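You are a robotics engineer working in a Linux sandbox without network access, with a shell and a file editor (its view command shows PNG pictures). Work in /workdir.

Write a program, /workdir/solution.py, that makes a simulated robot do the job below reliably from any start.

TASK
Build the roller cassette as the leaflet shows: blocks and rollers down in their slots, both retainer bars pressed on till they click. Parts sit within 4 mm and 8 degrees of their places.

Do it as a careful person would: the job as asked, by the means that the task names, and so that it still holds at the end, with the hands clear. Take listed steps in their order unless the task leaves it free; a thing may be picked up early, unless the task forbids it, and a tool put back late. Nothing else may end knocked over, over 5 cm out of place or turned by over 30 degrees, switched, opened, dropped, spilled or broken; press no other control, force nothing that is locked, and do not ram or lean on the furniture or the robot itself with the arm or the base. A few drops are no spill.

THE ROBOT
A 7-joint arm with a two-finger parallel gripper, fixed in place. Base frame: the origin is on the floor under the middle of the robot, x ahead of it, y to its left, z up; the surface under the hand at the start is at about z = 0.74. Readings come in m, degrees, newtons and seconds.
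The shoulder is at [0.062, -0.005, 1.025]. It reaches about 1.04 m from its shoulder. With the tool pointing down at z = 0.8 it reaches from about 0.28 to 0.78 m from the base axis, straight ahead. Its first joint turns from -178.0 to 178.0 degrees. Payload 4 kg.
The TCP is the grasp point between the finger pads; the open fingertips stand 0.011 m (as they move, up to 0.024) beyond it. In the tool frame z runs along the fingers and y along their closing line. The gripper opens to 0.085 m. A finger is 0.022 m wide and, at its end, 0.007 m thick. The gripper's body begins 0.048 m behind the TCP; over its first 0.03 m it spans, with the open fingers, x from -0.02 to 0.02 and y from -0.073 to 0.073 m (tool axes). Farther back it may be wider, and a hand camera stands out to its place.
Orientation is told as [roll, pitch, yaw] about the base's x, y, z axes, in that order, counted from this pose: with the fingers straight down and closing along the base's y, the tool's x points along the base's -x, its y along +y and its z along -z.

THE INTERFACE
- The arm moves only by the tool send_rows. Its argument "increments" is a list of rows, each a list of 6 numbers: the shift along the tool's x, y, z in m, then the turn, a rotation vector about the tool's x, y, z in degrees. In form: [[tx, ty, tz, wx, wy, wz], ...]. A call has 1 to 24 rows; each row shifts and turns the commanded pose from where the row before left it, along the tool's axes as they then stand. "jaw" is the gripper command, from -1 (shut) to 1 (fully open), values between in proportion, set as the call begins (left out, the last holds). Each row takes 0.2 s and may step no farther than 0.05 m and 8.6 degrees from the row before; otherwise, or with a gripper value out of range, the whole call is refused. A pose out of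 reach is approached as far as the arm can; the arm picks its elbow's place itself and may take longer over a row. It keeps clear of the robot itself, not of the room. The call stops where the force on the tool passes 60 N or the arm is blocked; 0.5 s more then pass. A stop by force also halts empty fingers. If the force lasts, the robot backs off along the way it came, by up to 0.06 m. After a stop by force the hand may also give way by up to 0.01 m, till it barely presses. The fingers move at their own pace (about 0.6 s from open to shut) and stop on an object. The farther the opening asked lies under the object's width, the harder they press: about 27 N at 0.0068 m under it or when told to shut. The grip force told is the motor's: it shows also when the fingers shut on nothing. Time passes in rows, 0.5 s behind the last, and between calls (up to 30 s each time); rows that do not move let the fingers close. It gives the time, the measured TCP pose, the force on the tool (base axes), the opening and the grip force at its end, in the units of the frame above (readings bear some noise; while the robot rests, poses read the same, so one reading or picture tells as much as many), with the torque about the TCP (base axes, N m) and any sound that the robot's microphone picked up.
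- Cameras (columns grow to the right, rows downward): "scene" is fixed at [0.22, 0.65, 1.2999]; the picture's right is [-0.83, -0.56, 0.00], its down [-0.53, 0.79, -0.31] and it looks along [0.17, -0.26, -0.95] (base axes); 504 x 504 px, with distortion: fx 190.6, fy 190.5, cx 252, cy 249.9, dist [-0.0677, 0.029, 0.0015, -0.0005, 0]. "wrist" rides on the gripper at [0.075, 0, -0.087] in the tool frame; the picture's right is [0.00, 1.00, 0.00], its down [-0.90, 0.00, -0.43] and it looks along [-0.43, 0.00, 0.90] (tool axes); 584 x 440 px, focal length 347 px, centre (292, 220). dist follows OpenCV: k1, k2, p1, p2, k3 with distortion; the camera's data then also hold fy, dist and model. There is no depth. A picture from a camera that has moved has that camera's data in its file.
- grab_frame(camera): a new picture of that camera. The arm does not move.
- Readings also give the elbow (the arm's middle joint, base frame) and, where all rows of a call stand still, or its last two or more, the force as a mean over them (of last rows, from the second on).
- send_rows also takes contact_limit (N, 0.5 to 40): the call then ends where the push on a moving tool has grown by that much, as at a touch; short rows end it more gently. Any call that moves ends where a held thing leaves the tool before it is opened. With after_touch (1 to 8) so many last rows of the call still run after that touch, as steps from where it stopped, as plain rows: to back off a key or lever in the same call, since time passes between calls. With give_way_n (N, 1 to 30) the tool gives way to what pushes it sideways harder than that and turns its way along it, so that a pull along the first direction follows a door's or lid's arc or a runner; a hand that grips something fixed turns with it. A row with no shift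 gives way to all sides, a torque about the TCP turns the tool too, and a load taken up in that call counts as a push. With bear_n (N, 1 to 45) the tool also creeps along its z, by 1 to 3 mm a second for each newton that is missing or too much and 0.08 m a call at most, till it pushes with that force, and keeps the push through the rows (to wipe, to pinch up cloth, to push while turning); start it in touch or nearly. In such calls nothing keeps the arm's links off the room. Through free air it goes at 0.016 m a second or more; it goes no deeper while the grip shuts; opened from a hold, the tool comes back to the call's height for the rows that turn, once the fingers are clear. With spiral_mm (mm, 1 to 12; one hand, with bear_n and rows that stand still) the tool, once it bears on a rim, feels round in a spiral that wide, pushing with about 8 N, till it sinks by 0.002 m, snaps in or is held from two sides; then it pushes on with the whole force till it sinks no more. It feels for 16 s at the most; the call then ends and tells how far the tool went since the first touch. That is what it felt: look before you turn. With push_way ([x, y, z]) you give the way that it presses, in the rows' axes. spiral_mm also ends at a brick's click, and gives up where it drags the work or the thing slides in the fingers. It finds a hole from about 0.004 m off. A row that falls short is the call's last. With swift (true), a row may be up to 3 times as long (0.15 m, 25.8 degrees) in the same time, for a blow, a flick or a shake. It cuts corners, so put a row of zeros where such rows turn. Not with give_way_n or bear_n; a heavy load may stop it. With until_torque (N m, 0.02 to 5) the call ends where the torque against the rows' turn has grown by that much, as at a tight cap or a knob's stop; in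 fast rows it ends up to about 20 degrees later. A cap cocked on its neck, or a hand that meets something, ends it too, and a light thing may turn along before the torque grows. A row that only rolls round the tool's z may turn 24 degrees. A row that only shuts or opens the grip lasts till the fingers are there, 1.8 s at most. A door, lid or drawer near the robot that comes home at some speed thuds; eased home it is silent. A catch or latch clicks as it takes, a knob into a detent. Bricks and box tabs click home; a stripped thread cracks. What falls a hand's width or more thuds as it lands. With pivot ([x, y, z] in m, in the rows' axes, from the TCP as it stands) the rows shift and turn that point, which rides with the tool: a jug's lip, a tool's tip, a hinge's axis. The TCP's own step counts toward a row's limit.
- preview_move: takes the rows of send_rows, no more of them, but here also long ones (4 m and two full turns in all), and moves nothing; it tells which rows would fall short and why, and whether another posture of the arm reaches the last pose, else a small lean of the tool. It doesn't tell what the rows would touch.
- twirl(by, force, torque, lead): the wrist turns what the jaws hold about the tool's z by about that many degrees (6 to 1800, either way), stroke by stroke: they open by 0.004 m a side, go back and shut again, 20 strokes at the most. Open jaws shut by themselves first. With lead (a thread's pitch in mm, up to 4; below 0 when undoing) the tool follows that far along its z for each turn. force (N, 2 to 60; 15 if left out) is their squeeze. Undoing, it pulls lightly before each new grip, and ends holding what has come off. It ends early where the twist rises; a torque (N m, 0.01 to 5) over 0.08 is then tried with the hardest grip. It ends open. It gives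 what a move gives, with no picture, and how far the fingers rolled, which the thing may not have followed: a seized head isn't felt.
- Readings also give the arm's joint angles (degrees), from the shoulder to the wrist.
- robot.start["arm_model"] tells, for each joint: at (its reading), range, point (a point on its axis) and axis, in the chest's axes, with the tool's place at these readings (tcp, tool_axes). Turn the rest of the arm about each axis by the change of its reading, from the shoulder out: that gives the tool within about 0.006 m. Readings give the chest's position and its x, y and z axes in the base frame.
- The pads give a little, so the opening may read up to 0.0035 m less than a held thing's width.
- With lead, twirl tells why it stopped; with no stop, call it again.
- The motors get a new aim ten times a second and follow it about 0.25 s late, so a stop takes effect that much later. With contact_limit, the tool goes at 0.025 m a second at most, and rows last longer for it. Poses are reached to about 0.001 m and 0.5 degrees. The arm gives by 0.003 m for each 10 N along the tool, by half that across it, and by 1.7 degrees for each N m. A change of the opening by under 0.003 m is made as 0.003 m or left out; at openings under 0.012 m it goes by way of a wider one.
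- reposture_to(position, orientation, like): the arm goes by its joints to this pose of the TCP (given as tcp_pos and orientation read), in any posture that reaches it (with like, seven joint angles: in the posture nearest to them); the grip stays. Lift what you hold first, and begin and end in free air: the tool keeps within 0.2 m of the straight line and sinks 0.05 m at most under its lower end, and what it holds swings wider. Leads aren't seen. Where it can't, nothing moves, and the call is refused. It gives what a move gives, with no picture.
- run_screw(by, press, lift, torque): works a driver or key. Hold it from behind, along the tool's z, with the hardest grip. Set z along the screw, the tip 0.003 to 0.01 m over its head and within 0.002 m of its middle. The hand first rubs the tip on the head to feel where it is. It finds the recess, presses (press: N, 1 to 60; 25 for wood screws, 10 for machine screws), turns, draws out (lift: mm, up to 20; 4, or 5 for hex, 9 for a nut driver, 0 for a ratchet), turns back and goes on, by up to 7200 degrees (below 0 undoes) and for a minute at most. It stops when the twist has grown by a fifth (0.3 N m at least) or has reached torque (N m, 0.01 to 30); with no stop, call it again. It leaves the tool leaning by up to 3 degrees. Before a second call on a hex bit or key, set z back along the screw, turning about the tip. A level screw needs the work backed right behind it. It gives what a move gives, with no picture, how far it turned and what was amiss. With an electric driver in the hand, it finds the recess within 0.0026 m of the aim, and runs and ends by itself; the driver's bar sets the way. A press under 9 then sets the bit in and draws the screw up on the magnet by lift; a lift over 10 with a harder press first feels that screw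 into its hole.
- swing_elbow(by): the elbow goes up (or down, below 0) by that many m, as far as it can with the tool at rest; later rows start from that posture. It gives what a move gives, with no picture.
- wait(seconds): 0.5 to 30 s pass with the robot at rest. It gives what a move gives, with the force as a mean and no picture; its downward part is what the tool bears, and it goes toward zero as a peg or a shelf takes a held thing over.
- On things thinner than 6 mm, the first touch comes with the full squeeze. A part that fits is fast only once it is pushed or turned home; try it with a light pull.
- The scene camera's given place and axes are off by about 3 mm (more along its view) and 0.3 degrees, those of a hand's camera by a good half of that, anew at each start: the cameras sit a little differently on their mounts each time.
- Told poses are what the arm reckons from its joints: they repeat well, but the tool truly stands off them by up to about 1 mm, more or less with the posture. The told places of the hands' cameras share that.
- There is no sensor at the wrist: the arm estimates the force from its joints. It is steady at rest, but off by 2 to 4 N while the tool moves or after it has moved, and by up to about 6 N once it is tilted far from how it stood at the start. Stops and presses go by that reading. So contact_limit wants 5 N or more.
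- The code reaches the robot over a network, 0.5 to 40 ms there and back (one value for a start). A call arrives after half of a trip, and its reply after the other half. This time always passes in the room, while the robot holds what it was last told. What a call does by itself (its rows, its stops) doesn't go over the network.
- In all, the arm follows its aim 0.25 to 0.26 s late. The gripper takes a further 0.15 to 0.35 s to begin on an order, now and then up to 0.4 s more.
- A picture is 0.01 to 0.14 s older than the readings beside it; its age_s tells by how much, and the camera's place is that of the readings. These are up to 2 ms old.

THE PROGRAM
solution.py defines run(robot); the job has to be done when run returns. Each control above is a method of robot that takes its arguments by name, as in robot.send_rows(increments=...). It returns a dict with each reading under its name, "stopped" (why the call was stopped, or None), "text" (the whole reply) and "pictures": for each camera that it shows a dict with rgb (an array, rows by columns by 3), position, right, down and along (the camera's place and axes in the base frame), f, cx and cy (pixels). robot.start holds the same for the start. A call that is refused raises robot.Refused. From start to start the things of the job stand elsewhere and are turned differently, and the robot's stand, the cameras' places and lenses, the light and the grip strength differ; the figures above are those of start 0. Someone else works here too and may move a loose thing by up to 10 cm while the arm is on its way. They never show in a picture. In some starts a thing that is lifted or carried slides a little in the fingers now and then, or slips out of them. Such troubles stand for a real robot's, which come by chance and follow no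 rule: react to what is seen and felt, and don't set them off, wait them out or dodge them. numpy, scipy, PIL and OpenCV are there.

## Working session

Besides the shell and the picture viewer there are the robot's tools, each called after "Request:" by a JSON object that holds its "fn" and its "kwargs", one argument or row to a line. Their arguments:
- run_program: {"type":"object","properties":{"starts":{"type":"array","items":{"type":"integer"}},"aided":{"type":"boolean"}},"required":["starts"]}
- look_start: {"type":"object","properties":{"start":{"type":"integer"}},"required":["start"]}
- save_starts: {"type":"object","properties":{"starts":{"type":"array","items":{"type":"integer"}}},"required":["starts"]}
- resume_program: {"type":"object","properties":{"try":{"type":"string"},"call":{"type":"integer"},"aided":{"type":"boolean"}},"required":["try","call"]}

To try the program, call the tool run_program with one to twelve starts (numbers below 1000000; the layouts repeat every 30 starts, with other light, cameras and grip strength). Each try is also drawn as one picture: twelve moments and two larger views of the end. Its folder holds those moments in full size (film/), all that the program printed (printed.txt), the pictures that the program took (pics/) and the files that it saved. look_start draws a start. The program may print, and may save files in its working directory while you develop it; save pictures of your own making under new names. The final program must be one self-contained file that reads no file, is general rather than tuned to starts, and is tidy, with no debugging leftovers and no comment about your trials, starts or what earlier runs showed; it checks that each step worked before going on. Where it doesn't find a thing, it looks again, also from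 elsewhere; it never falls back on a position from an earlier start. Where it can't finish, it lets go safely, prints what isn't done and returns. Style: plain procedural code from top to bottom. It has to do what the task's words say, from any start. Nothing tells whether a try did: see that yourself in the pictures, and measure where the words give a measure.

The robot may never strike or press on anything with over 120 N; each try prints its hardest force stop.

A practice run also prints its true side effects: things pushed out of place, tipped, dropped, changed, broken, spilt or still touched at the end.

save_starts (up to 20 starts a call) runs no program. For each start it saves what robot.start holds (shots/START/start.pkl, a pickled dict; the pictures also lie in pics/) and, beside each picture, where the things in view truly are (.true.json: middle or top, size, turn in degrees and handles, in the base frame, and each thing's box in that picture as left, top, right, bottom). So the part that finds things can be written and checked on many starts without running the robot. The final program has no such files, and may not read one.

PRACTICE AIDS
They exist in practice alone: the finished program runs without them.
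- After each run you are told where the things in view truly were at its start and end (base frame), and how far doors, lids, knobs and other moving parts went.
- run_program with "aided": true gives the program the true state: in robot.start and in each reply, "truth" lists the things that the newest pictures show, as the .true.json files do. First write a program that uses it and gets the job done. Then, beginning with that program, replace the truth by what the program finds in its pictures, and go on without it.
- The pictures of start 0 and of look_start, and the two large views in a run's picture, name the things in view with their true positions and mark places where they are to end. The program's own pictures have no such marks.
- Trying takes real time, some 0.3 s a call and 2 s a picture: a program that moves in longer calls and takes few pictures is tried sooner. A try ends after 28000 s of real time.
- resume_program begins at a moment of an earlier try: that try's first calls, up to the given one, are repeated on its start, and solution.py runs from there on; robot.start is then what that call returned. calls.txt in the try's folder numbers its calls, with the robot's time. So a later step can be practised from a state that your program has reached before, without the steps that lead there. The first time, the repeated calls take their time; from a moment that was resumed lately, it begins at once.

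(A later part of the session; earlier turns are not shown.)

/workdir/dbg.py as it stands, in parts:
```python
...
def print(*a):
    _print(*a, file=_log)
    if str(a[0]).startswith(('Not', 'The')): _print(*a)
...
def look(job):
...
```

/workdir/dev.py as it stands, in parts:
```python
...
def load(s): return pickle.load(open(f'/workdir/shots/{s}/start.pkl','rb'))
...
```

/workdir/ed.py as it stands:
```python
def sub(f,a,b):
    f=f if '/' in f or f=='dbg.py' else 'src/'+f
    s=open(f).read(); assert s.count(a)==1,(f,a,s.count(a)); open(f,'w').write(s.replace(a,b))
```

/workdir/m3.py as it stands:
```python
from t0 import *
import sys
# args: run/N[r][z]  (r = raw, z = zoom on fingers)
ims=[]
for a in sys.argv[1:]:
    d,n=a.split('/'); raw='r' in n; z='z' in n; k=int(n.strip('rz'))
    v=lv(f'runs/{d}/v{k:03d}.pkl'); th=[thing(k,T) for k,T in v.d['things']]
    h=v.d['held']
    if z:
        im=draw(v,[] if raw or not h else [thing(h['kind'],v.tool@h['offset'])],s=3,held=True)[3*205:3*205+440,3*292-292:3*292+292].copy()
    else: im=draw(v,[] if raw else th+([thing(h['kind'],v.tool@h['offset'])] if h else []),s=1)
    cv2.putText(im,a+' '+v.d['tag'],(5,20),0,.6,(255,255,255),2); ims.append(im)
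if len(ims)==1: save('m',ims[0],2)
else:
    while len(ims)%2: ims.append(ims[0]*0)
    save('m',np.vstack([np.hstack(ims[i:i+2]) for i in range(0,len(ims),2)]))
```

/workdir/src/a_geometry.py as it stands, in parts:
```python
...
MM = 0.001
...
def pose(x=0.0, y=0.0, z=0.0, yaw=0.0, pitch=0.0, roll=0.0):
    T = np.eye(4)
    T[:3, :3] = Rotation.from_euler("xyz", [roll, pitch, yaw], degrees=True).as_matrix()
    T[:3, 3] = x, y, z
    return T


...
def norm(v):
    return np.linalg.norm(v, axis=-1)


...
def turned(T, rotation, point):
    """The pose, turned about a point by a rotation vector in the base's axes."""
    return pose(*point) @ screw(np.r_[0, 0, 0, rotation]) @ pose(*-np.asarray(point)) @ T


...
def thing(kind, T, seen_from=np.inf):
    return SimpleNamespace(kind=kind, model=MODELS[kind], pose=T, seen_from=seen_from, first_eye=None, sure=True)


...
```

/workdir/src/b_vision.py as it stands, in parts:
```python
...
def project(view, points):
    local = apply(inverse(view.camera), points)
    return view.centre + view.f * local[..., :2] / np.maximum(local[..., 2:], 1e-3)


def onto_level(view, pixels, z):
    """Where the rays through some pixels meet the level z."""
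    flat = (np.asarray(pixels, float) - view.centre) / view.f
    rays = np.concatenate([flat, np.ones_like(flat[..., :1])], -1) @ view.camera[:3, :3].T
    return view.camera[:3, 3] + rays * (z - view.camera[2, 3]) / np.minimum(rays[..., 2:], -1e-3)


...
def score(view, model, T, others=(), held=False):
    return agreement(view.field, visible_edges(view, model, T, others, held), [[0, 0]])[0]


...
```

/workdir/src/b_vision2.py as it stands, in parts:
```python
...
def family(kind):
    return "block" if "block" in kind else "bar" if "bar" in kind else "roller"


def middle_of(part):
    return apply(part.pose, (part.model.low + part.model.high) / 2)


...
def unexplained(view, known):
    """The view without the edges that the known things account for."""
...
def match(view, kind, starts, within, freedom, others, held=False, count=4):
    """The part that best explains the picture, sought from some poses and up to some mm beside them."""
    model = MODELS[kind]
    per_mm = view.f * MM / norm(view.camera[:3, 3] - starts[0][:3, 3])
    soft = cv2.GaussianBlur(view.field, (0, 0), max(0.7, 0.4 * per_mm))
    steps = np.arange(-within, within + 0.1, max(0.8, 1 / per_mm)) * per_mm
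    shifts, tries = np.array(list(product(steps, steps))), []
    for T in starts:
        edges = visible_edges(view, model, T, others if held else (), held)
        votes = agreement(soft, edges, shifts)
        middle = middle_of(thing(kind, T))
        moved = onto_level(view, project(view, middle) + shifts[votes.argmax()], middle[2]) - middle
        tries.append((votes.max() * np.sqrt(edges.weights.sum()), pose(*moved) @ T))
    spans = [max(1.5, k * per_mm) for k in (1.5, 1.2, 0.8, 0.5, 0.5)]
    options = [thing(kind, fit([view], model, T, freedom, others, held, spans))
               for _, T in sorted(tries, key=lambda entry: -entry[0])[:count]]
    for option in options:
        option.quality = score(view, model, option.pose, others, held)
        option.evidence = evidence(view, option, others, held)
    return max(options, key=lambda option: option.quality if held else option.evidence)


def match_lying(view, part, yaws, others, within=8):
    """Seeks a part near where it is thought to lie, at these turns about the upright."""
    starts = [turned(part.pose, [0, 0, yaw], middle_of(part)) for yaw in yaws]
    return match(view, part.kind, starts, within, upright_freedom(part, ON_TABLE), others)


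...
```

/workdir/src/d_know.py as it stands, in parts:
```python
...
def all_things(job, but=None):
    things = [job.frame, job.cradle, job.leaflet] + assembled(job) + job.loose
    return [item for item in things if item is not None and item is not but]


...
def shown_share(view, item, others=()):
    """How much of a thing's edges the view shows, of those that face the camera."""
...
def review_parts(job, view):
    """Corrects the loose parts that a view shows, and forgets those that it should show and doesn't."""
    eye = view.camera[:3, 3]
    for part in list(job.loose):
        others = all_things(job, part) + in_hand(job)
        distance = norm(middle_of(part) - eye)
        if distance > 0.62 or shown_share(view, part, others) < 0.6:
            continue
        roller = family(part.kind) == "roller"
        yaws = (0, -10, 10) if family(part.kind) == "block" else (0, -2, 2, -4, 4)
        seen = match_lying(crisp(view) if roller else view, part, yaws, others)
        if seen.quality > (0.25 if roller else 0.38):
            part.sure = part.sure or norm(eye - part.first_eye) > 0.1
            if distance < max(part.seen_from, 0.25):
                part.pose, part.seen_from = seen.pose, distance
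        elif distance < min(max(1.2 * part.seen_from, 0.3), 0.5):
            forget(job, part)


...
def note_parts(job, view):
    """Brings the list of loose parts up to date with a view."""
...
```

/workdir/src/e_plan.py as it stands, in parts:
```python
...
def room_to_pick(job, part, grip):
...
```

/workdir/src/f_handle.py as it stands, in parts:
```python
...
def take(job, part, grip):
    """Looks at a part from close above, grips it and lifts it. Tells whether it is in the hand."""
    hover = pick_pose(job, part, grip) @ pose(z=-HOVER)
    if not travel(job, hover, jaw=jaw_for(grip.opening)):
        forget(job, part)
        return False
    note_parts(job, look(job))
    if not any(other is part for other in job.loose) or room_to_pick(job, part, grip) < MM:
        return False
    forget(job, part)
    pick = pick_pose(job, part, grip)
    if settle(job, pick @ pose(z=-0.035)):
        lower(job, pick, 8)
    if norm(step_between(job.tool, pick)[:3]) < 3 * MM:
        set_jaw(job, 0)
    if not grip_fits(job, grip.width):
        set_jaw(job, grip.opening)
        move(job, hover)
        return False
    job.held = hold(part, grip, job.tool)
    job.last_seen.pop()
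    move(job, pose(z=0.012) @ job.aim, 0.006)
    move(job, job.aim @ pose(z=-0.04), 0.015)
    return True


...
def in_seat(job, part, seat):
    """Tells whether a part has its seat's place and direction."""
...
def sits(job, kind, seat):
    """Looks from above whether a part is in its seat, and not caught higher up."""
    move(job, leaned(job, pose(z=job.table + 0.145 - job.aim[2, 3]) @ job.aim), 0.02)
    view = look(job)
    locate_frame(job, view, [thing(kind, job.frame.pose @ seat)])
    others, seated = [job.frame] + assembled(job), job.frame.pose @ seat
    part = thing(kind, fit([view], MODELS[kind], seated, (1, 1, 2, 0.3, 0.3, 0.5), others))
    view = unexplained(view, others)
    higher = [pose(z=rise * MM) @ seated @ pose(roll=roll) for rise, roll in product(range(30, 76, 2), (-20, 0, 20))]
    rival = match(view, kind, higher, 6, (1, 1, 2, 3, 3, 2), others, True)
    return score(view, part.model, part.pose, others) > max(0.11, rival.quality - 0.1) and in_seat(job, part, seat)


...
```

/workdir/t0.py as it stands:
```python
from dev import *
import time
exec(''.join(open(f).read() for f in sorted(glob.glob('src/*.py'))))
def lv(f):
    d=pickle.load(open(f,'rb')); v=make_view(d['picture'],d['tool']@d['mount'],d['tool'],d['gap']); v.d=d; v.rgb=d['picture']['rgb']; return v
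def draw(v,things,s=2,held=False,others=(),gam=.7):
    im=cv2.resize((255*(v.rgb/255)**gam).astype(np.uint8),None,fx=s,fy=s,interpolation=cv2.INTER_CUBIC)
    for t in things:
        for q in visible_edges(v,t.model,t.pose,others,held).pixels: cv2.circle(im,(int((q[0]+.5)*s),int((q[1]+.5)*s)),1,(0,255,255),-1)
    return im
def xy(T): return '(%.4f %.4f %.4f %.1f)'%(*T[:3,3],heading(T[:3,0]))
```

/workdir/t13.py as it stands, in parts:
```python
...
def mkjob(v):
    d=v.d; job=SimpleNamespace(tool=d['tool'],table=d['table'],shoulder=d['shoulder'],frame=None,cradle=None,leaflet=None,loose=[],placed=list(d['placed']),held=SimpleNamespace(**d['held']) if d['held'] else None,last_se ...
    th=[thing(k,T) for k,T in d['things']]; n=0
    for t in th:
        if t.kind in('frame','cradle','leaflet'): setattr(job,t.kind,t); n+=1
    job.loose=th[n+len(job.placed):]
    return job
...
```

Request:
{"fn": "run_program", "kwargs": {
  "starts": [4,20,9],
  "aided": true
}}

```text
start 4: the program ran to its end; ended at 883 s after 377 calls; force stops 0; side effects: none; picture: runs/029_start4/film.png
truly, at the start (base frame, m): cassette frame middle [0.335, 0.455, 0.787], turned 101.0 degrees; low bearing block middle [0.532, 0.381, 0.747], turned 79.0 degrees; low bearing block middle [0.575, 0.188, 0.747], turned -77.0 degrees; low bearing block middle [0.478, 0.189, 0.747], turned -95.0 degrees; low bearing block middle [0.458, 0.132, 0.747], turned 126.0 degrees; tall bearing block middle [0.169, 0.402, 0.753], turned 77.0 degrees; tall bearing block middle [0.673, 0.431, 0.753], turned 85.0 degrees; tall bearing block middle [0.418, 0.583, 0.753], turned 167.0 degrees; tall bearing block middle [0.625, 0.374, 0.753], turned -120.0 degrees; metal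 roller middle [0.08, 0.601, 0.77], turned -38.0 degrees; rubber roller middle [0.111, 0.641, 0.77], turned -38.0 degrees; metal roller middle [0.142, 0.68, 0.77], turned -38.0 degrees; rubber roller middle [0.173, 0.719, 0.77], turned -38.0 degrees; adhesive roll middle [0.21, 0.766, 0.77], turned -38.0 degrees; retainer bar middle [0.6, 0.093, 0.749], turned 143.0 degrees; retainer bar middle [0.557, 0.272, 0.749], turned -74.0 degrees
truly, at the end (base frame, m): cassette frame middle [0.335, 0.455, 0.787], turned 101.0 degrees; low bearing block middle [0.532, 0.381, 0.747], turned 79.0 degrees; low bearing block middle [0.575, 0.188, 0.747], turned -77.0 degrees; low bearing block middle [0.478, 0.189, 0.747], turned -95.0 degrees; low bearing block middle [0.458, 0.132, 0.747], turned 126.0 degrees; tall bearing block middle [0.169, 0.402, 0.753], turned 77.0 degrees; tall bearing block middle [0.673, 0.431, 0.753], turned 85.0 degrees; tall bearing block middle [0.418, 0.583, 0.753], turned 167.0 degrees; tall bearing block middle [0.625, 0.374, 0.753], turned -120.0 degrees; metal roller middle [0.08, 0.601, 0.77], turned -38.0 degrees; rubber roller middle [0.111, 0.641, 0.77], turned -38.0 degrees; metal roller middle [0.142, 0.68, 0.77], turned -38.0 degrees; rubber roller middle [0.173, 0.719, 0.77], turned -38.0 degrees; adhesive roll middle [0.21, 0.766, 0.77], turned -38.0 degrees; retainer bar middle [0.319, 0.539, 0.835], turned 101.0 degrees; retainer bar middle [0.352, 0.372, 0.835], turned -79.0 degrees
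Not finished: a retainer bar did not click. Still to be fitted: retainer bar.

start 20: the program ran to its end; ended at 161 s after 77 calls; force stops 0; side effects: none; picture: runs/029_start20/film.png
truly, at the start (base frame, m): cassette frame middle [0.374, 0.37, 0.787], turned -40.0 degrees; low bearing block middle [0.415, 0.19, 0.747], turned 135.0 degrees; low bearing block middle [0.447, 0.153, 0.747], turned 109.0 degrees; low bearing block middle [0.527, 0.214, 0.747], turned 10.0 degrees; low bearing block middle [0.652, 0.031, 0.747], turned -41.0 degrees; tall bearing block middle [0.623, 0.115, 0.753], turned 55.0 degrees; tall bearing block middle [0.689, 0.069, 0.753], turned 118.0 degrees; tall bearing block middle [0.473, 0.244, 0.753], turned -99.0 degrees; tall bearing block middle [0.567, 0.011, 0.753], turned -60.0 degrees; metal roller middle [0.104, 0.468, 0.77], turned -48.0 degrees; rubber roller middle [0.141, 0.502, 0.77], turned -48.0 degrees; metal roller middle [0.178, 0.536, 0.77], turned -48.0 degrees; rubber roller middle [0.215, 0.569, 0.77], turned -48.0 degrees; adhesive roll middle [0.259, 0.61, 0.77], turned -48.0 degrees; retainer bar middle [0.549, 0.064, 0.749], turned 132.0 degrees; retainer bar middle [0.591, 0.334, 0.749], turned 54.0 degrees
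truly, at the end (base frame, m): cassette frame middle [0.374, 0.37, 0.787], turned -40.0 degrees; low bearing block middle [0.415, 0.19, 0.747], turned 135.0 degrees; low bearing block middle [0.447, 0.153, 0.747], turned 109.0 degrees; low bearing block middle [0.527, 0.214, 0.747], turned 10.0 degrees; low bearing block middle [0.652, 0.031, 0.747], turned -41.0 degrees; tall bearing block middle [0.623, 0.115, 0.753], turned 55.0 degrees; tall bearing block middle [0.689, 0.069, 0.753], turned 118.0 degrees; tall bearing block middle [0.473, 0.244, 0.753], turned -99.0 degrees; tall bearing block middle [0.567, 0.011, 0.753], turned -60.0 degrees; metal roller middle [0.104, 0.468, 0.77], turned -48.0 degrees; rubber roller middle [0.141, 0.502, 0.77], turned -48.0 degrees; metal roller middle [0.178, 0.536, 0.77], turned -48.0 degrees; rubber roller middle [0.215, 0.569, 0.77], turned -48.0 degrees; adhesive roll middle [0.259, 0.61, 0.77], turned -48.0 degrees; retainer bar middle [0.549, 0.064, 0.749], turned 132.0 degrees; retainer bar middle [0.612, 0.273, 0.749], turned -156.0 degrees
Not finished: there is no room on the table. Still to be fitted: retainer bar, retainer bar.

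start 9: the program ran to its end; ended at 272 s after 160 calls; force stops 0; side effects: none; picture: runs/029_start9/film.png
truly, at the start (base frame, m): cassette frame middle [0.405, 0.409, 0.787], turned 164.0 degrees; low bearing block middle [0.531, 0.129, 0.747], turned -40.0 degrees; low bearing block middle [0.791, 0.142, 0.747], turned -20.0 degrees; low bearing block middle [0.583, 0.442, 0.747], turned 174.0 degrees; low bearing block middle [0.653, 0.401, 0.747], turned 54.0 degrees; tall bearing block middle [0.521, 0.548, 0.753], turned -128.0 degrees; tall bearing block middle [0.422, 0.176, 0.753], turned -112.0 degrees; tall bearing block middle [0.655, 0.166, 0.753], turned 86.0 degrees; tall bearing block middle [0.676, 0.358, 0.753], turned 4.0 degrees; metal roller middle [0.127, 0.573, 0.77], turned -48.0 degrees; rubber roller middle [0.164, 0.606, 0.77], turned -48.0 degrees; metal roller middle [0.201, 0.64, 0.77], turned -48.0 degrees; rubber roller middle [0.238, 0.674, 0.77], turned -48.0 degrees; adhesive roll middle [0.282, 0.714, 0.77], turned -48.0 degrees; retainer bar middle [0.578, 0.266, 0.749], turned -45.0 degrees; retainer bar middle [0.595, 0.125, 0.749], turned 44.0 degrees
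truly, at the end (base frame, m): cassette frame middle [0.405, 0.409, 0.787], turned 164.0 degrees; low bearing block middle [0.791, 0.142, 0.747], turned -20.0 degrees; low bearing block middle [0.583, 0.442, 0.747], turned 174.0 degrees; low bearing block middle [0.653, 0.401, 0.747], turned 54.0 degrees; tall bearing block middle [0.521, 0.548, 0.753], turned -128.0 degrees; tall bearing block middle [0.422, 0.176, 0.753], turned -112.0 degrees; tall bearing block middle [0.676, 0.358, 0.753], turned 4.0 degrees; metal roller middle [0.127, 0.573, 0.77], turned -48.0 degrees; rubber roller middle [0.164, 0.606, 0.77], turned -48.0 degrees; metal roller middle [0.201, 0.64, 0.77], turned -48.0 degrees; rubber roller middle [0.238, 0.674, 0.77], turned -48.0 degrees; adhesive roll middle [0.282, 0.714, 0.77], turned -48.0 degrees; retainer bar middle [0.487, 0.385, 0.835], turned -16.0 degrees; retainer bar middle [0.636, 0.292, 0.749], turned -136.0 degrees; leaflet middle [0.647, 0.647, 0.873], turned -39.0 degrees
Not finished: there is no room on the table. Still to be fitted: retainer bar.
```

```bash
cd /workdir && for s in 4 20 9; do echo == $s; awk '/ take /{f=1} f' runs/029_start$s/log.txt | grep -v "set_jaw\|frame ok" | cut -c1-150 | awk '/  look /{printf "%s ",$2; next} {print}' | grep -v "move ok=1" | head -90; done
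```

```text
== 4
 take retainer bar (0.5575 0.2747 0.7385 y105.8) up1.0 r0.568 ax0 p0 r0 tw-13
v009     lower ok=1 t=81.3 miss[0.5 0.1 0.1 0.0 0.1 -0.1] F[1.2 -1.4 0.2] gap27.7  
 put_down
v010     hold ret q0.67 d[-0.3 -0.0 -0.0] rot[0.0 1.2 -0.0] ERR[0.1 0.8 0.7]
    lower ok=0 t=97.4 miss[0.7 0.8 -7.1 -0.1 0.6 -0.2] F[1.4 -0.4 0.2] gap16.0 stopped in row 8: touch 
    release at [-217.3 -194.4 1.1 -0.6 -0.3 65.2]
    INJECT flip retainer bar 200.0
 take retainer bar (0.5679 0.2802 0.7385 y166.4) up1.0 r0.580 ax0 p0 r0 tw48
v011     lower ok=1 t=115.9 miss[0.4 0.5 0.2 -0.1 0.2 -0.1] F[0.7 0.4 0.4] gap21.8  
 put_down
v012     hold ret q0.70 d[-0.4 -0.0 -0.0] rot[0.0 0.0 -0.2] ERR[-0.0 1.2 1.8]
    lower ok=0 t=129.7 miss[-0.3 -0.2 -6.1 -0.1 -0.1 0.1] F[-0.1 -1.1 0.8] gap16.0 stopped in row 8: touch 
    release at [-218.3 -192.9 0.1 -0.0 0.1 65.0]
 plan 0.1s seat
 take retainer bar (0.5672 0.2799 0.7385 y166.4) up1.0 r0.579 ax0 p0 r0 tw47
v013     lower ok=1 t=144.1 miss[-0.5 -0.2 0.7 0.0 -0.2 -0.4] F[-0.8 1.4 1.1] gap28.1  
 insert retainer bar (-0.0850 0.0000 0.0860 y0.0) r0.473
v014     hold ret q0.63 d[-0.3 -0.0 -0.1] rot[-0.0 -0.2 0.1] ERR[0.8 -0.6 2.1]
v015     hold ret q0.64 d[-0.0 0.0 -0.0] rot[0.0 0.0 -0.0] ERR[0.9 0.1 1.5]
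    lower ok=0 t=160.2 miss[0.3 -1.7 -11.8 0.2 0.1 -0.1] F[1.4 0.0 -0.6] gap16.0 stopped in row 4: touch 
    lower ok=1 t=161.4 miss[-0.5 2.5 -4.0 -0.2 -0.1 0.1] F[-0.6 -4.5 8.7] gap16.0  
    release at [-86.0 0.2 87.0 0.0 -0.1 0.0]
 -> inserted
v016     sits=1 retainer bar q0.70 d[0.2 0.7 0.0 -0.0 -0.0 0.0]
    lower ok=0 t=177.0 miss[0.1 -0.2 -3.2 0.1 -0.0 -0.1] F[0.8 -0.6 1.3] gap0.0 stopped in row 3: touch 
 plan 0.1s seat
 take retainer bar (0.6001 0.0945 0.7385 y142.8) up1.0 r0.549 ax0 p0 r0 tw43
v017     lower ok=1 t=199.0 miss[-0.1 0.5 -0.4 -0.1 -0.0 -0.2] F[-0.4 1.1 2.2] gap28.1  
 put_down
v018     hold ret q0.67 d[0.1 -0.0 0.3] rot[-0.0 -0.2 0.0] ERR[-0.3 0.5 1.3]
    lower ok=0 t=214.1 miss[1.1 0.1 -5.9 -0.1 -0.2 -0.2] F[0.2 2.2 1.2] gap16.0 stopped in row 8: touch 
    release at [-414.5 -154.0 -0.1 0.1 0.2 71.8]
    INJECT flip retainer bar 4.322416201941559
 take retainer bar (0.5678 0.0809 0.7385 y173.1) up1.0 r0.514 ax0 p55 r0 tw-143
v019     lower ok=1 t=237.3 miss[-0.3 0.8 0.5 -0.1 -0.1 -0.1] F[0.5 0.1 0.4] gap28.1  
 put_down
v020     hold ret q0.78 d[0.3 -0.1 0.5] rot[-0.1 1.4 -0.1] ERR[-1.2 -0.4 2.1]
    lower ok=0 t=261.6 miss[-4.1 -0.0 -2.0 -0.0 0.1 -0.2] F[0.3 0.6 1.6] gap16.0 stopped in row 8: touch 
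    release at [-424.2 -155.4 51.4 -90.2 73.3 -51.2]
 plan 0.5s TABLE
 take retainer bar (0.5676 0.0796 0.7565 y23.1) up-1.0 r0.514 ax0 p-35 r0 tw45
v021     GONE retainer bar (0.5676 0.0796 0.7565 y23.1)
 TAKE FAILED
 SEARCH retainer bar 1 0
v022 v023     note_fallen 33.2s [0.550 0.123] [0.550 0.123]
    NEW retainer bar (0.5489 0.1230 0.7385 y23.4) up1.0 q0.43
 SEARCH done
 plan 0.1s seat
 take retainer bar (0.5489 0.1230 0.7385 y23.4) up1.0 r0.504 ax0 p0 r0 tw-81
v024     lower ok=1 t=328.7 miss[0.3 -0.1 0.5 0.1 0.0 0.0] F[-1.1 -1.2 1.0] gap27.7  
 insert retainer bar (0.0850 0.0000 0.0860 y0.0) r0.599
v025     hold ret q0.57 d[-1.3 -0.0 -2.9] rot[0.1 -3.8 -0.1] ERR[-0.3 -0.1 -1.2]
v026     hold ret q0.57 d[0.1 -0.0 -0.4] rot[0.0 0.3 -0.0] ERR[-0.3 -0.8 -2.1]
    lower ok=0 t=350.9 miss[1.0 0.5 -7.0 -0.0 -0.1 -0.0] F[0.6 0.4 1.6] gap16.0 stopped in row 4: touch 
    release at [84.9 0.1 90.1 0.1 0.0 0.0]
 -> inserted
v027     sits=0 retainer bar q0.74 d[-0.4 -0.1 -0.0 -0.0 -0.0 -0.1]
 SEARCH retainer bar 1 0
v028 v029     note_fallen 21.4s
v030 v031     note_fallen 26.2s
v032 v033     note_fallen 24.2s
v034 v035     note_fallen 30.5s
v036 v037     note_fallen 18.8s
v038 v039     note_fallen 14.9s
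v040 v041     note_fallen 16.6s
v042 v043     note_fallen 15.4s
v044 v045     note_fallen 25.8s
v046 v047     note_fallen 20.8s
v048 v049     note_fallen 19.5s [0.320 0.541] [0.320 0.541]
v050 v051     note_fallen 14.8s
v052     travel ok=0 t=798.4 miss[0.0 0.0 -0.3 0.2 0.1 -6.0] F[-1.4 0.7 -0.5] gap85.0 stopped in row 3: the arm was blocked (arm near the robot's body); th
v053     LARGE MOVED frame [1.7 -1.3 0.0 0.0 0.0 -0.4]
    note_fallen 16.4s
    FALLEN retainer bar (0.3210 0.5405 0.8227 y101.4) [0.3216 0.5406 0.8317] up1.0 q0.25 ev46
 SEARCH done
    lower ok=1 t=828.0 miss[0.3 0.3 -2.3 -0.1 -0.1 -0.3] F[-1.6 -0.2 4.4] gap0.0  
    move ok=0 t=837.1 miss[-0.4 -0.2 -20.0 0.5 -0.2 -0.2] F[-6.9 -8.5 34.5] gap0.0  
    TEXT time_s: 837.1 | tcp_pos: [0.3202, 0.5405, 0.869] | orientation: [-0.5, -0.2, 101.4] | contact_force: [-6.9, -8.5, 34.5] | torque: [-0.26, -0.
    move ok=0 t=840.0 miss[1.0 -0.3 21.7 -0.1 0.2 0.2] F[-1.3 1.1 -0.7] gap0.0  
    TEXT time_s: 840.0 | tcp_pos: [0.3208, 0.5396, 0.875] | orientation: [0.1, 0.2, 100.9] | contact_force: [-1.3, 1.1, -0.7] | torque: [-0.09, -0.16,
    lower ok=1 t=847.9 miss[0.3 -1.0 -2.3 0.4 -0.1 -0.4] F[-1.0 -0.3 4.2] gap0.0  
    move ok=0 t=857.9 miss[-0.3 -0.2 -21.8 0.1 -0.6 -0.2] F[-6.1 -8.1 35.7] gap0.0  
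    TEXT time_s: 857.9 | tcp_pos: [0.3332, 0.543, 0.8688] | orientation: [-0.3, -0.6, 101.5] | contact_force: [-6.1, -8.1, 35.7] | torque: [-0.44, -0.
    move ok=0 t=860.9 miss[0.3 0.7 24.0 -0.3 0.4 0.2] F[-1.6 1.8 -1.0] gap0.0  
    TEXT time_s: 860.9 | tcp_pos: [0.3314, 0.5424, 0.8727] | orientation: [0.3, 0.4, 100.9] | contact_force: [-1.6, 1.8, -1.0] | torque: [-0.31, -0.33
    lower ok=1 t=869.0 miss[-0.6 0.0 -2.1 -0.1 -0.3 0.0] F[-1.0 1.1 3.7] gap0.0  
    move ok=0 t=878.0 miss[-0.1 -0.0 -20.0 0.1 -0.4 0.1] F[-4.8 -6.4 32.6] gap0.0  
    TEXT time_s: 878.0 | tcp_pos: [0.3084, 0.5388, 0.8688] | orientation: [-0.1, -0.5, 101.0] | contact_force: [-4.8, -6.4, 32.6] | torque: [-0.51, 0.
    move ok=0 t=881.9 miss[0.7 0.3 21.6 0.0 0.4 -0.2] F[-0.6 1.6 -1.3] gap0.0  
    TEXT time_s: 881.9 | tcp_pos: [0.3084, 0.5374, 0.8751] | orientation: [0.0, 0.4, 101.3] | contact_force: [-0.6, 1.6, -1.3] | torque: [-0.12, 0.15,
== 20
 take retainer bar (0.5928 0.3349 0.7386 y53.8) up1.0 r0.629 ax0 p0 r0 tw-68
v011     lower ok=1 t=97.7 miss[-0.0 -0.0 -0.0 -0.0 -0.2 0.1] F[0.1 -0.3 1.0] gap27.5  
 put_down
v012     hold ret q0.60 d[0.0 0.0 0.3] rot[0.0 -0.3 0.2] ERR[0.1 -1.1 1.4]
    lower ok=0 t=113.8 miss[0.2 0.4 -5.9 0.1 0.1 -0.1] F[1.6 1.1 1.7] gap15.9 stopped in row 8: touch 
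    release at [-281.6 -60.7 -0.1 -0.2 0.0 -101.2]
    INJECT flip retainer bar 4.6933879551159965
 take retainer bar (0.6292 0.2360 0.7385 y38.8) up1.0 r0.616 ax0 p55 r0 tw-136
v013     lower ok=1 t=133.0 miss[-1.0 -0.1 -0.2 -0.1 0.0 0.0] F[-0.4 -1.9 0.1] gap28.1  
 put_down
v014     hold ret q0.00 d[2503.9 3.7 -3347.0] rot[-0.0 -0.0 -0.0] ERR[2164.3 190.8 -2984.3]
 put_down
    lower ok=0 t=156.9 miss[-47.1 0.5 -34.9 0.0 0.1 -0.1] F[0.9 -1.5 -0.3] gap15.9 stopped in row 12: touch 
Not finished: there is no room on the table. Still to be fitted: retainer bar, retainer bar.
== 9
 take retainer bar (0.5788 0.2660 0.7387 y134.7) up1.0 r0.583 ax0 p0 r0 tw18
v009     lower ok=1 t=80.5 miss[-0.4 0.1 0.5 -0.2 -0.3 -0.0] F[0.3 -0.1 -0.2] gap28.5  
 put_down
v010     hold ret q0.65 d[0.4 -0.0 -0.3] rot[0.0 0.5 -0.1] ERR[0.2 0.3 1.2]
    lower ok=0 t=97.2 miss[1.4 0.9 -6.3 -0.1 0.5 0.1] F[-0.7 -0.2 0.1] gap15.9 stopped in row 8: touch 
    release at [-288.5 67.8 0.2 -0.5 0.1 0.9]
    INJECT flip retainer bar 200.18478711738413
 take retainer bar (0.6638 0.2643 0.7385 y164.8) up1.0 r0.659 ax0 p0 r0 tw51
v011     lower ok=1 t=115.6 miss[-0.7 0.2 0.1 -0.3 -0.1 0.0] F[0.8 -1.9 0.3] gap21.8  
 put_down
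v012     hold ret q0.67 d[0.3 -0.0 -0.5] rot[0.0 0.5 -0.0] ERR[0.7 -0.1 1.5]
    lower ok=0 t=130.7 miss[0.1 0.1 -6.7 0.0 0.1 -0.1] F[-0.9 -1.5 0.5] gap15.9 stopped in row 8: touch 
    release at [-287.7 69.4 0.7 -0.1 -0.0 1.0]
 plan 0.1s seat
 take retainer bar (0.6638 0.2641 0.7385 y164.8) up1.0 r0.659 ax0 p0 r0 tw51
v013     lower ok=1 t=146.8 miss[-0.0 -0.3 0.5 0.1 -0.1 0.1] F[-0.4 0.5 -0.4] gap28.1  
 insert retainer bar (-0.0850 0.0000 0.0860 y0.0) r0.577
v014     hold ret q0.64 d[0.3 0.0 -0.4] rot[0.0 0.5 -0.0] ERR[0.3 0.5 1.3]
v015     hold ret q0.67 d[0.0 -0.0 0.0] rot[0.0 -0.0 -0.0] ERR[0.1 0.5 1.5]
    lower ok=1 t=164.2 miss[0.7 0.1 -4.5 -0.1 0.3 0.0] F[-1.6 -0.3 7.9] gap15.9  
    release at [-85.3 -0.8 87.5 0.0 0.1 0.1]
 -> inserted
v016     sits=1 retainer bar q0.72 d[-0.2 0.0 -0.0 -0.0 0.0 -0.1]
    lower ok=0 t=180.5 miss[-0.5 -0.5 -2.4 -0.2 0.1 0.0] F[-0.5 -0.2 1.0] gap0.0 stopped in row 3: touch 
 plan 0.1s seat
 take retainer bar (0.5964 0.1255 0.7385 y43.6) up1.0 r0.551 ax0 p0 r0 tw-60
v017     lower ok=1 t=203.0 miss[-0.3 0.1 -0.0 0.1 -0.2 -0.3] F[-0.9 -0.8 -1.5] gap28.1  
 put_down
v018     hold ret q0.67 d[-0.2 -0.0 0.3] rot[0.0 -0.2 0.0] ERR[-0.0 -0.7 1.2]
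    lower ok=0 t=219.5 miss[0.2 -0.4 -5.9 0.0 -0.2 0.0] F[-1.3 -0.3 0.3] gap15.9 stopped in row 8: touch 
    release at [-289.0 65.5 -0.1 0.1 -0.3 -134.7]
    INJECT flip retainer bar 2.9317128665272363
 take retainer bar (0.6639 0.2641 0.7385 y28.9) up1.0 r0.659 ax0 p55 r0 tw-124
v019     lower ok=1 t=242.0 miss[-1.2 -0.5 0.1 -0.1 -0.1 0.2] F[-1.1 -0.4 -3.2] gap28.1  
 put_down
v020     hold ret q0.00 d[4069.1 35.0 -5241.2] rot[0.0 0.0 0.0] ERR[3671.2 209.8 -4794.6]
    GONE low block (0.7916 0.1423 0.7389 y160.4)
 put_down
    lower ok=0 t=266.8 miss[-46.5 -0.1 -33.1 0.1 0.1 0.1] F[-0.4 -0.9 -0.6] gap15.9 stopped in row 12: touch 
Not finished: there is no room on the table. Still to be fitted: retainer bar.
```

```bash
cd /workdir && grep -n "snap\|click\|pop\|thud" runs/029_start4/log.txt | cut -c1-170 | head; sed -n '/SEARCH done/,$p' runs/029_start4/log.txt | tail -62 | head -22 | cut -c1-130; python m3.py 029_start4/20r 029_start4/21r 029_start4/27r 029_start20/14r
```

```text
84:    move ok=1 t=181.6 miss[-0.4 0.2 -6.8 -0.3 0.2 0.0] F[-1.0 -3.2 17.2] gap0.0  {'heard': 'snap'}
231:Not finished: a retainer bar did not click. Still to be fitted: retainer bar.
  look v048 look_round t=727 J [74 14 17 97 -4 70 -93] dev13
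  look v049 look_round t=735 J [53 14 -9 96 2 70 80] dev-7
    note_fallen 19.5s [0.320 0.541] [0.320 0.541]
  look v050 look_round t=762 J [74 41 -31 60 20 84 142] dev-14
  look v051 look_round t=770 J [92 37 9 62 -6 81 -21] dev4
    note_fallen 14.8s
  look v052 look_round t=792 J [78 20 3 83 -1 77 26] dev2
    travel ok=0 t=798.4 miss[0.0 0.0 -0.3 0.2 0.1 -6.0] F[-1.4 0.7 -0.5] gap85.0 stopped in row 3: the arm was blocked (arm near t
  look v053 look_round t=799 J [98 22 32 84 -11 78 -138] dev22
    LARGE MOVED frame [1.7 -1.3 0.0 0.0 0.0 -0.4]
    note_fallen 16.4s
    FALLEN retainer bar (0.3210 0.5405 0.8227 y101.4) [0.3216 0.5406 0.8317] up1.0 q0.25 ev46
 SEARCH done
    lower ok=1 t=828.0 miss[0.3 0.3 -2.3 -0.1 -0.1 -0.3] F[-1.6 -0.2 4.4] gap0.0  
    move ok=1 t=828.9 miss[-0.0 0.0 -2.0 0.0 -0.1 -0.2] F[-2.4 -1.1 7.7] gap0.0  
    move ok=1 t=829.8 miss[-0.0 0.0 -4.0 0.0 -0.2 -0.2] F[-2.9 -2.1 10.8] gap0.0  
    move ok=1 t=830.7 miss[0.0 -0.1 -6.0 0.0 -0.2 -0.2] F[-3.3 -3.1 13.8] gap0.0  
    move ok=1 t=831.6 miss[-0.2 0.1 -8.0 0.3 0.0 -0.2] F[-5.1 -3.5 16.7] gap0.0  
    move ok=1 t=832.5 miss[-0.2 0.1 -10.0 0.3 0.0 -0.2] F[-5.6 -4.7 19.7] gap0.0  
    move ok=1 t=833.5 miss[-0.3 -0.1 -12.0 0.3 0.0 -0.2] F[-6.0 -5.6 22.7] gap0.0  
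    move ok=1 t=834.4 miss[-0.3 -0.0 -14.0 0.4 0.0 -0.2] F[-6.5 -6.5 25.7] gap0.0  
    move ok=1 t=835.3 miss[-0.4 -0.1 -16.0 0.4 0.0 -0.2] F[-7.1 -7.5 28.7] gap0.0  
```

View /workdir/tmp/m.png

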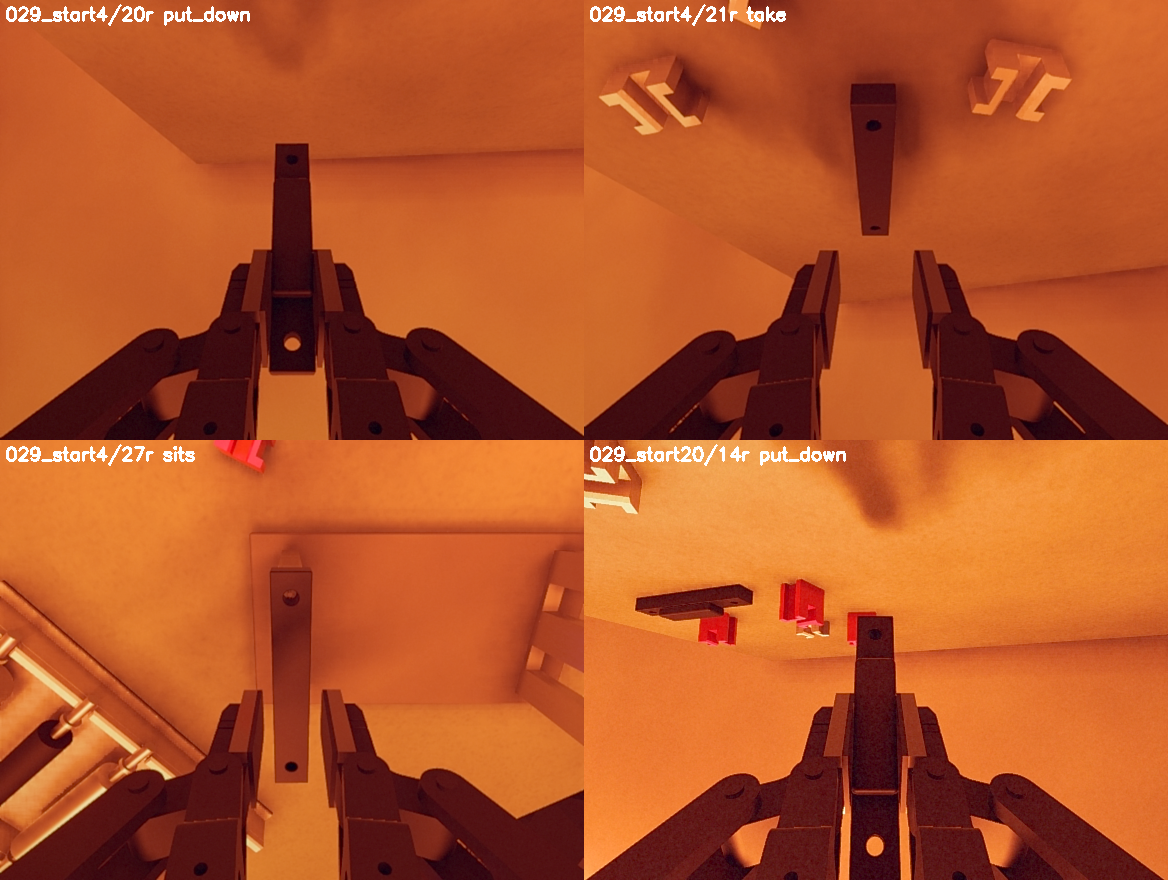

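```bash
cd /workdir && cat > t48.py <<'E'
from t13 import *
import multiprocessing as mp
def one(f):
    d=pickle.load(open(f,'rb'))
    if d['tag'] not in ('take',): return []
    v=lv(f); job=mkjob(v); out=[]
    for part in job.loose:
        dist=norm(middle_of(part)-v.camera[:3,3])
        if dist>.2 or 'roll' in part.kind or not any(k in part.kind for k in sys.argv[1:]): continue
        others=all_things(job,part)
        if shown_share(v,part,others)<.6: continue
        yaws=(0,-10,10) if 'block' in part.kind else (0,-2,2,-4,4)
        a=match_lying(v,part,yaws,others)
        b=match_lying(v,thing(part.kind,turned(part.pose,180*part.pose[:3,1],middle_of(part))),yaws,others)
        if max(a.quality,b.quality)>.38: out.append((a.quality-b.quality,f[5:-4],part.kind,dist,part.pose[2,2],a.quality,a.evidence,b.quality,b.evidence))
    return out
if __name__=='__main__':
    R=sorted(sum(mp.Pool(2).map(one,sorted(glob.glob('runs/02[4-9]*/v*.pkl')),chunksize=20),[]))
    for r in R[:16]: print('%.2f %s %s d%.2f up%.1f  q%.2f ev%.0f | q%.2f ev%.0f'%r)
    print(len(R),np.percentile([r[0] for r in R],[10,50,90]).round(2))
E
export OMP_NUM_THREADS=1 OPENBLAS_NUM_THREADS=1; python t48.py bar | head -20;  python t48.py block | head -20
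```

```text
-0.33 029_start4/v024 retainer bar d0.19 up1.0  q0.40 ev11 | q0.73 ev25
-0.15 027_start7/v209 retainer bar d0.19 up1.0  q0.48 ev20 | q0.63 ev20
-0.12 025_start41/v063 retainer bar d0.18 up1.0  q0.44 ev15 | q0.56 ev15
-0.12 026_start60/v013 retainer bar d0.18 up1.0  q0.53 ev32 | q0.65 ev30
-0.12 025_start45/v067 retainer bar d0.18 up1.0  q0.53 ev26 | q0.65 ev21
-0.11 027_start12/v017 retainer bar d0.17 up1.0  q0.72 ev39 | q0.83 ev23
-0.11 026_start58/v044 retainer bar d0.17 up1.0  q0.70 ev48 | q0.81 ev25
-0.10 027_start18/v053 retainer bar d0.19 up1.0  q0.62 ev39 | q0.72 ev28
-0.10 026_start52/v037 retainer bar d0.17 up1.0  q0.57 ev42 | q0.66 ev28
-0.10 028_start12/v017 retainer bar d0.17 up1.0  q0.71 ev38 | q0.81 ev23
-0.10 026_start61/v067 retainer bar d0.18 up1.0  q0.47 ev18 | q0.56 ev15
-0.09 025_start46/v065 retainer bar d0.18 up1.0  q0.54 ev27 | q0.63 ev21
-0.09 026_start52/v065 retainer bar d0.18 up1.0  q0.48 ev21 | q0.58 ev16
-0.08 026_start61/v063 retainer bar d0.19 up1.0  q0.51 ev24 | q0.59 ev17
-0.08 025_start44/v072 retainer bar d0.19 up1.0  q0.54 ev26 | q0.62 ev18
-0.08 025_start47/v065 retainer bar d0.19 up1.0  q0.51 ev23 | q0.59 ev17
140 [-0.08  0.02  0.15]
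-0.07 027_start9/v060 tall block d0.18 up1.0  q0.71 ev87 | q0.78 ev61
-0.06 026_start55/v036 tall block d0.18 up1.0  q0.66 ev78 | q0.72 ev54
-0.05 025_start44/v015 tall block d0.16 up1.0  q0.71 ev75 | q0.77 ev36
-0.05 025_start42/v037 tall block d0.19 up1.0  q0.73 ev89 | q0.77 ev59
-0.04 026_start57/v035 tall block d0.18 up1.0  q0.69 ev81 | q0.73 ev54
-0.04 025_start47/v033 tall block d0.19 up1.0  q0.70 ev83 | q0.74 ev55
-0.04 026_start40/v045 tall block d0.18 up1.0  q0.75 ev94 | q0.78 ev61
-0.04 026_start40/v037 tall block d0.19 up1.0  q0.75 ev94 | q0.79 ev61
-0.03 026_start53/v013 low block d0.17 up1.0  q0.81 ev69 | q0.84 ev39
-0.03 025_start47/v009 low block d0.19 up1.0  q0.74 ev81 | q0.77 ev49
-0.03 024_start145/v041 tall block d0.18 up1.0  q0.71 ev88 | q0.75 ev57
-0.03 026_start55/v048 tall block d0.18 up1.0  q0.70 ev86 | q0.73 ev55
-0.03 026_start61/v039 tall block d0.18 up1.0  q0.72 ev88 | q0.75 ev56
-0.03 026_start61/v043 tall block d0.18 up1.0  q0.72 ev89 | q0.75 ev57
-0.03 025_start41/v035 tall block d0.18 up1.0  q0.73 ev91 | q0.76 ev58
-0.03 024_start145/v033 tall block d0.18 up1.0  q0.72 ev89 | q0.75 ev57
462 [-0.01  0.07  0.16]
```

```bash
cd /workdir && sed -i 's/out.append((a.quality-b.quality,/out.append((a.evidence-b.evidence,/' t48.py; export OMP_NUM_THREADS=1 OPENBLAS_NUM_THREADS=1; python t48.py bar | sed -n '1,7p;$p'; cat > e1.py <<'E'
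from ed import sub
sub('b_vision2.py','''        moved = onto_level(view, project(view, middle) + shifts[votes.argmax()], middle[2]) - middle
''','''        here, there = onto_level(view, project(view, middle) + [[0, 0], shifts[votes.argmax()]], middle[2])
''')
sub('b_vision2.py','pose(*moved) @ T))','pose(*there - here) @ T))')
sub('d_know.py','''        if seen.quality > (0.25 if roller else 0.38):
''','''        if family(part.kind) == "bar" and distance < 0.25:
            # The dark rib hardly shows, so a bar on its back can pass for an upright one from farther off.
            flipped = thing(part.kind, turned(part.pose, 180 * part.pose[:3, 1], middle_of(part)))
            flipped = match_lying(view, flipped, yaws, others)
            if flipped.quality > seen.quality + 0.2 and flipped.evidence > seen.evidence + 6:
                seen = flipped
        if seen.quality > (0.25 if roller else 0.38):
''')
sub('f_handle.py','''    note_parts(job, look(job))
    if not any(other is part for other in job.loose) or room_to_pick(job, part, grip) < MM:
        return False
''','''    planned = part.pose
    note_parts(job, look(job))
    as_planned = any(other is part for other in job.loose) and planned[:3, 2] @ part.pose[:3, 2] > 0
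    if not as_planned or room_to_pick(job, part, grip) < MM:
        return False
''')
sub('f_handle.py','''    view = unexplained(view, others)
    higher = [pose(z=rise * MM) @ seated @ pose(roll=roll) for rise, roll in product(range(30, 76, 2), (-20, 0, 20))]
    rival = match(view, kind, higher, 6, (1, 1, 2, 3, 3, 2), others, True)
    return score(view, part.model, part.pose, others) > max(0.11, rival.quality - 0.1) and in_seat(job, part, seat)
''','''    view = unexplained(view, others)
    higher = [pose(z=rise * MM) @ seated @ pose(roll=roll) for rise, roll in product(range(30, 76, 2), (-20, 0, 20))]
    needed = np.clip(match(view, kind, higher, 6, (1, 1, 2, 3, 3, 2), others, True).quality - 0.1, 0.11, 0.3)
    return score(view, part.model, part.pose, others) > needed and in_seat(job, part, seat)
''')
E
python e1.py;  ./build.sh; rm -f log.txt
```

```text
-14.03 029_start4/v024 retainer bar d0.19 up1.0  q0.40 ev11 | q0.73 ev25
-0.21 025_start41/v067 retainer bar d0.18 up1.0  q0.37 ev8 | q0.44 ev9
0.00 025_start41/v063 retainer bar d0.18 up1.0  q0.44 ev15 | q0.56 ev15
0.12 027_start7/v209 retainer bar d0.19 up1.0  q0.48 ev20 | q0.63 ev20
2.65 026_start60/v013 retainer bar d0.18 up1.0  q0.53 ev32 | q0.65 ev30
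3.02 026_start61/v067 retainer bar d0.18 up1.0  q0.47 ev18 | q0.56 ev15
3.38 026_start57/v063 retainer bar d0.18 up1.0  q0.44 ev16 | q0.52 ev13
140 [ 6.52 19.62 32.77]
```

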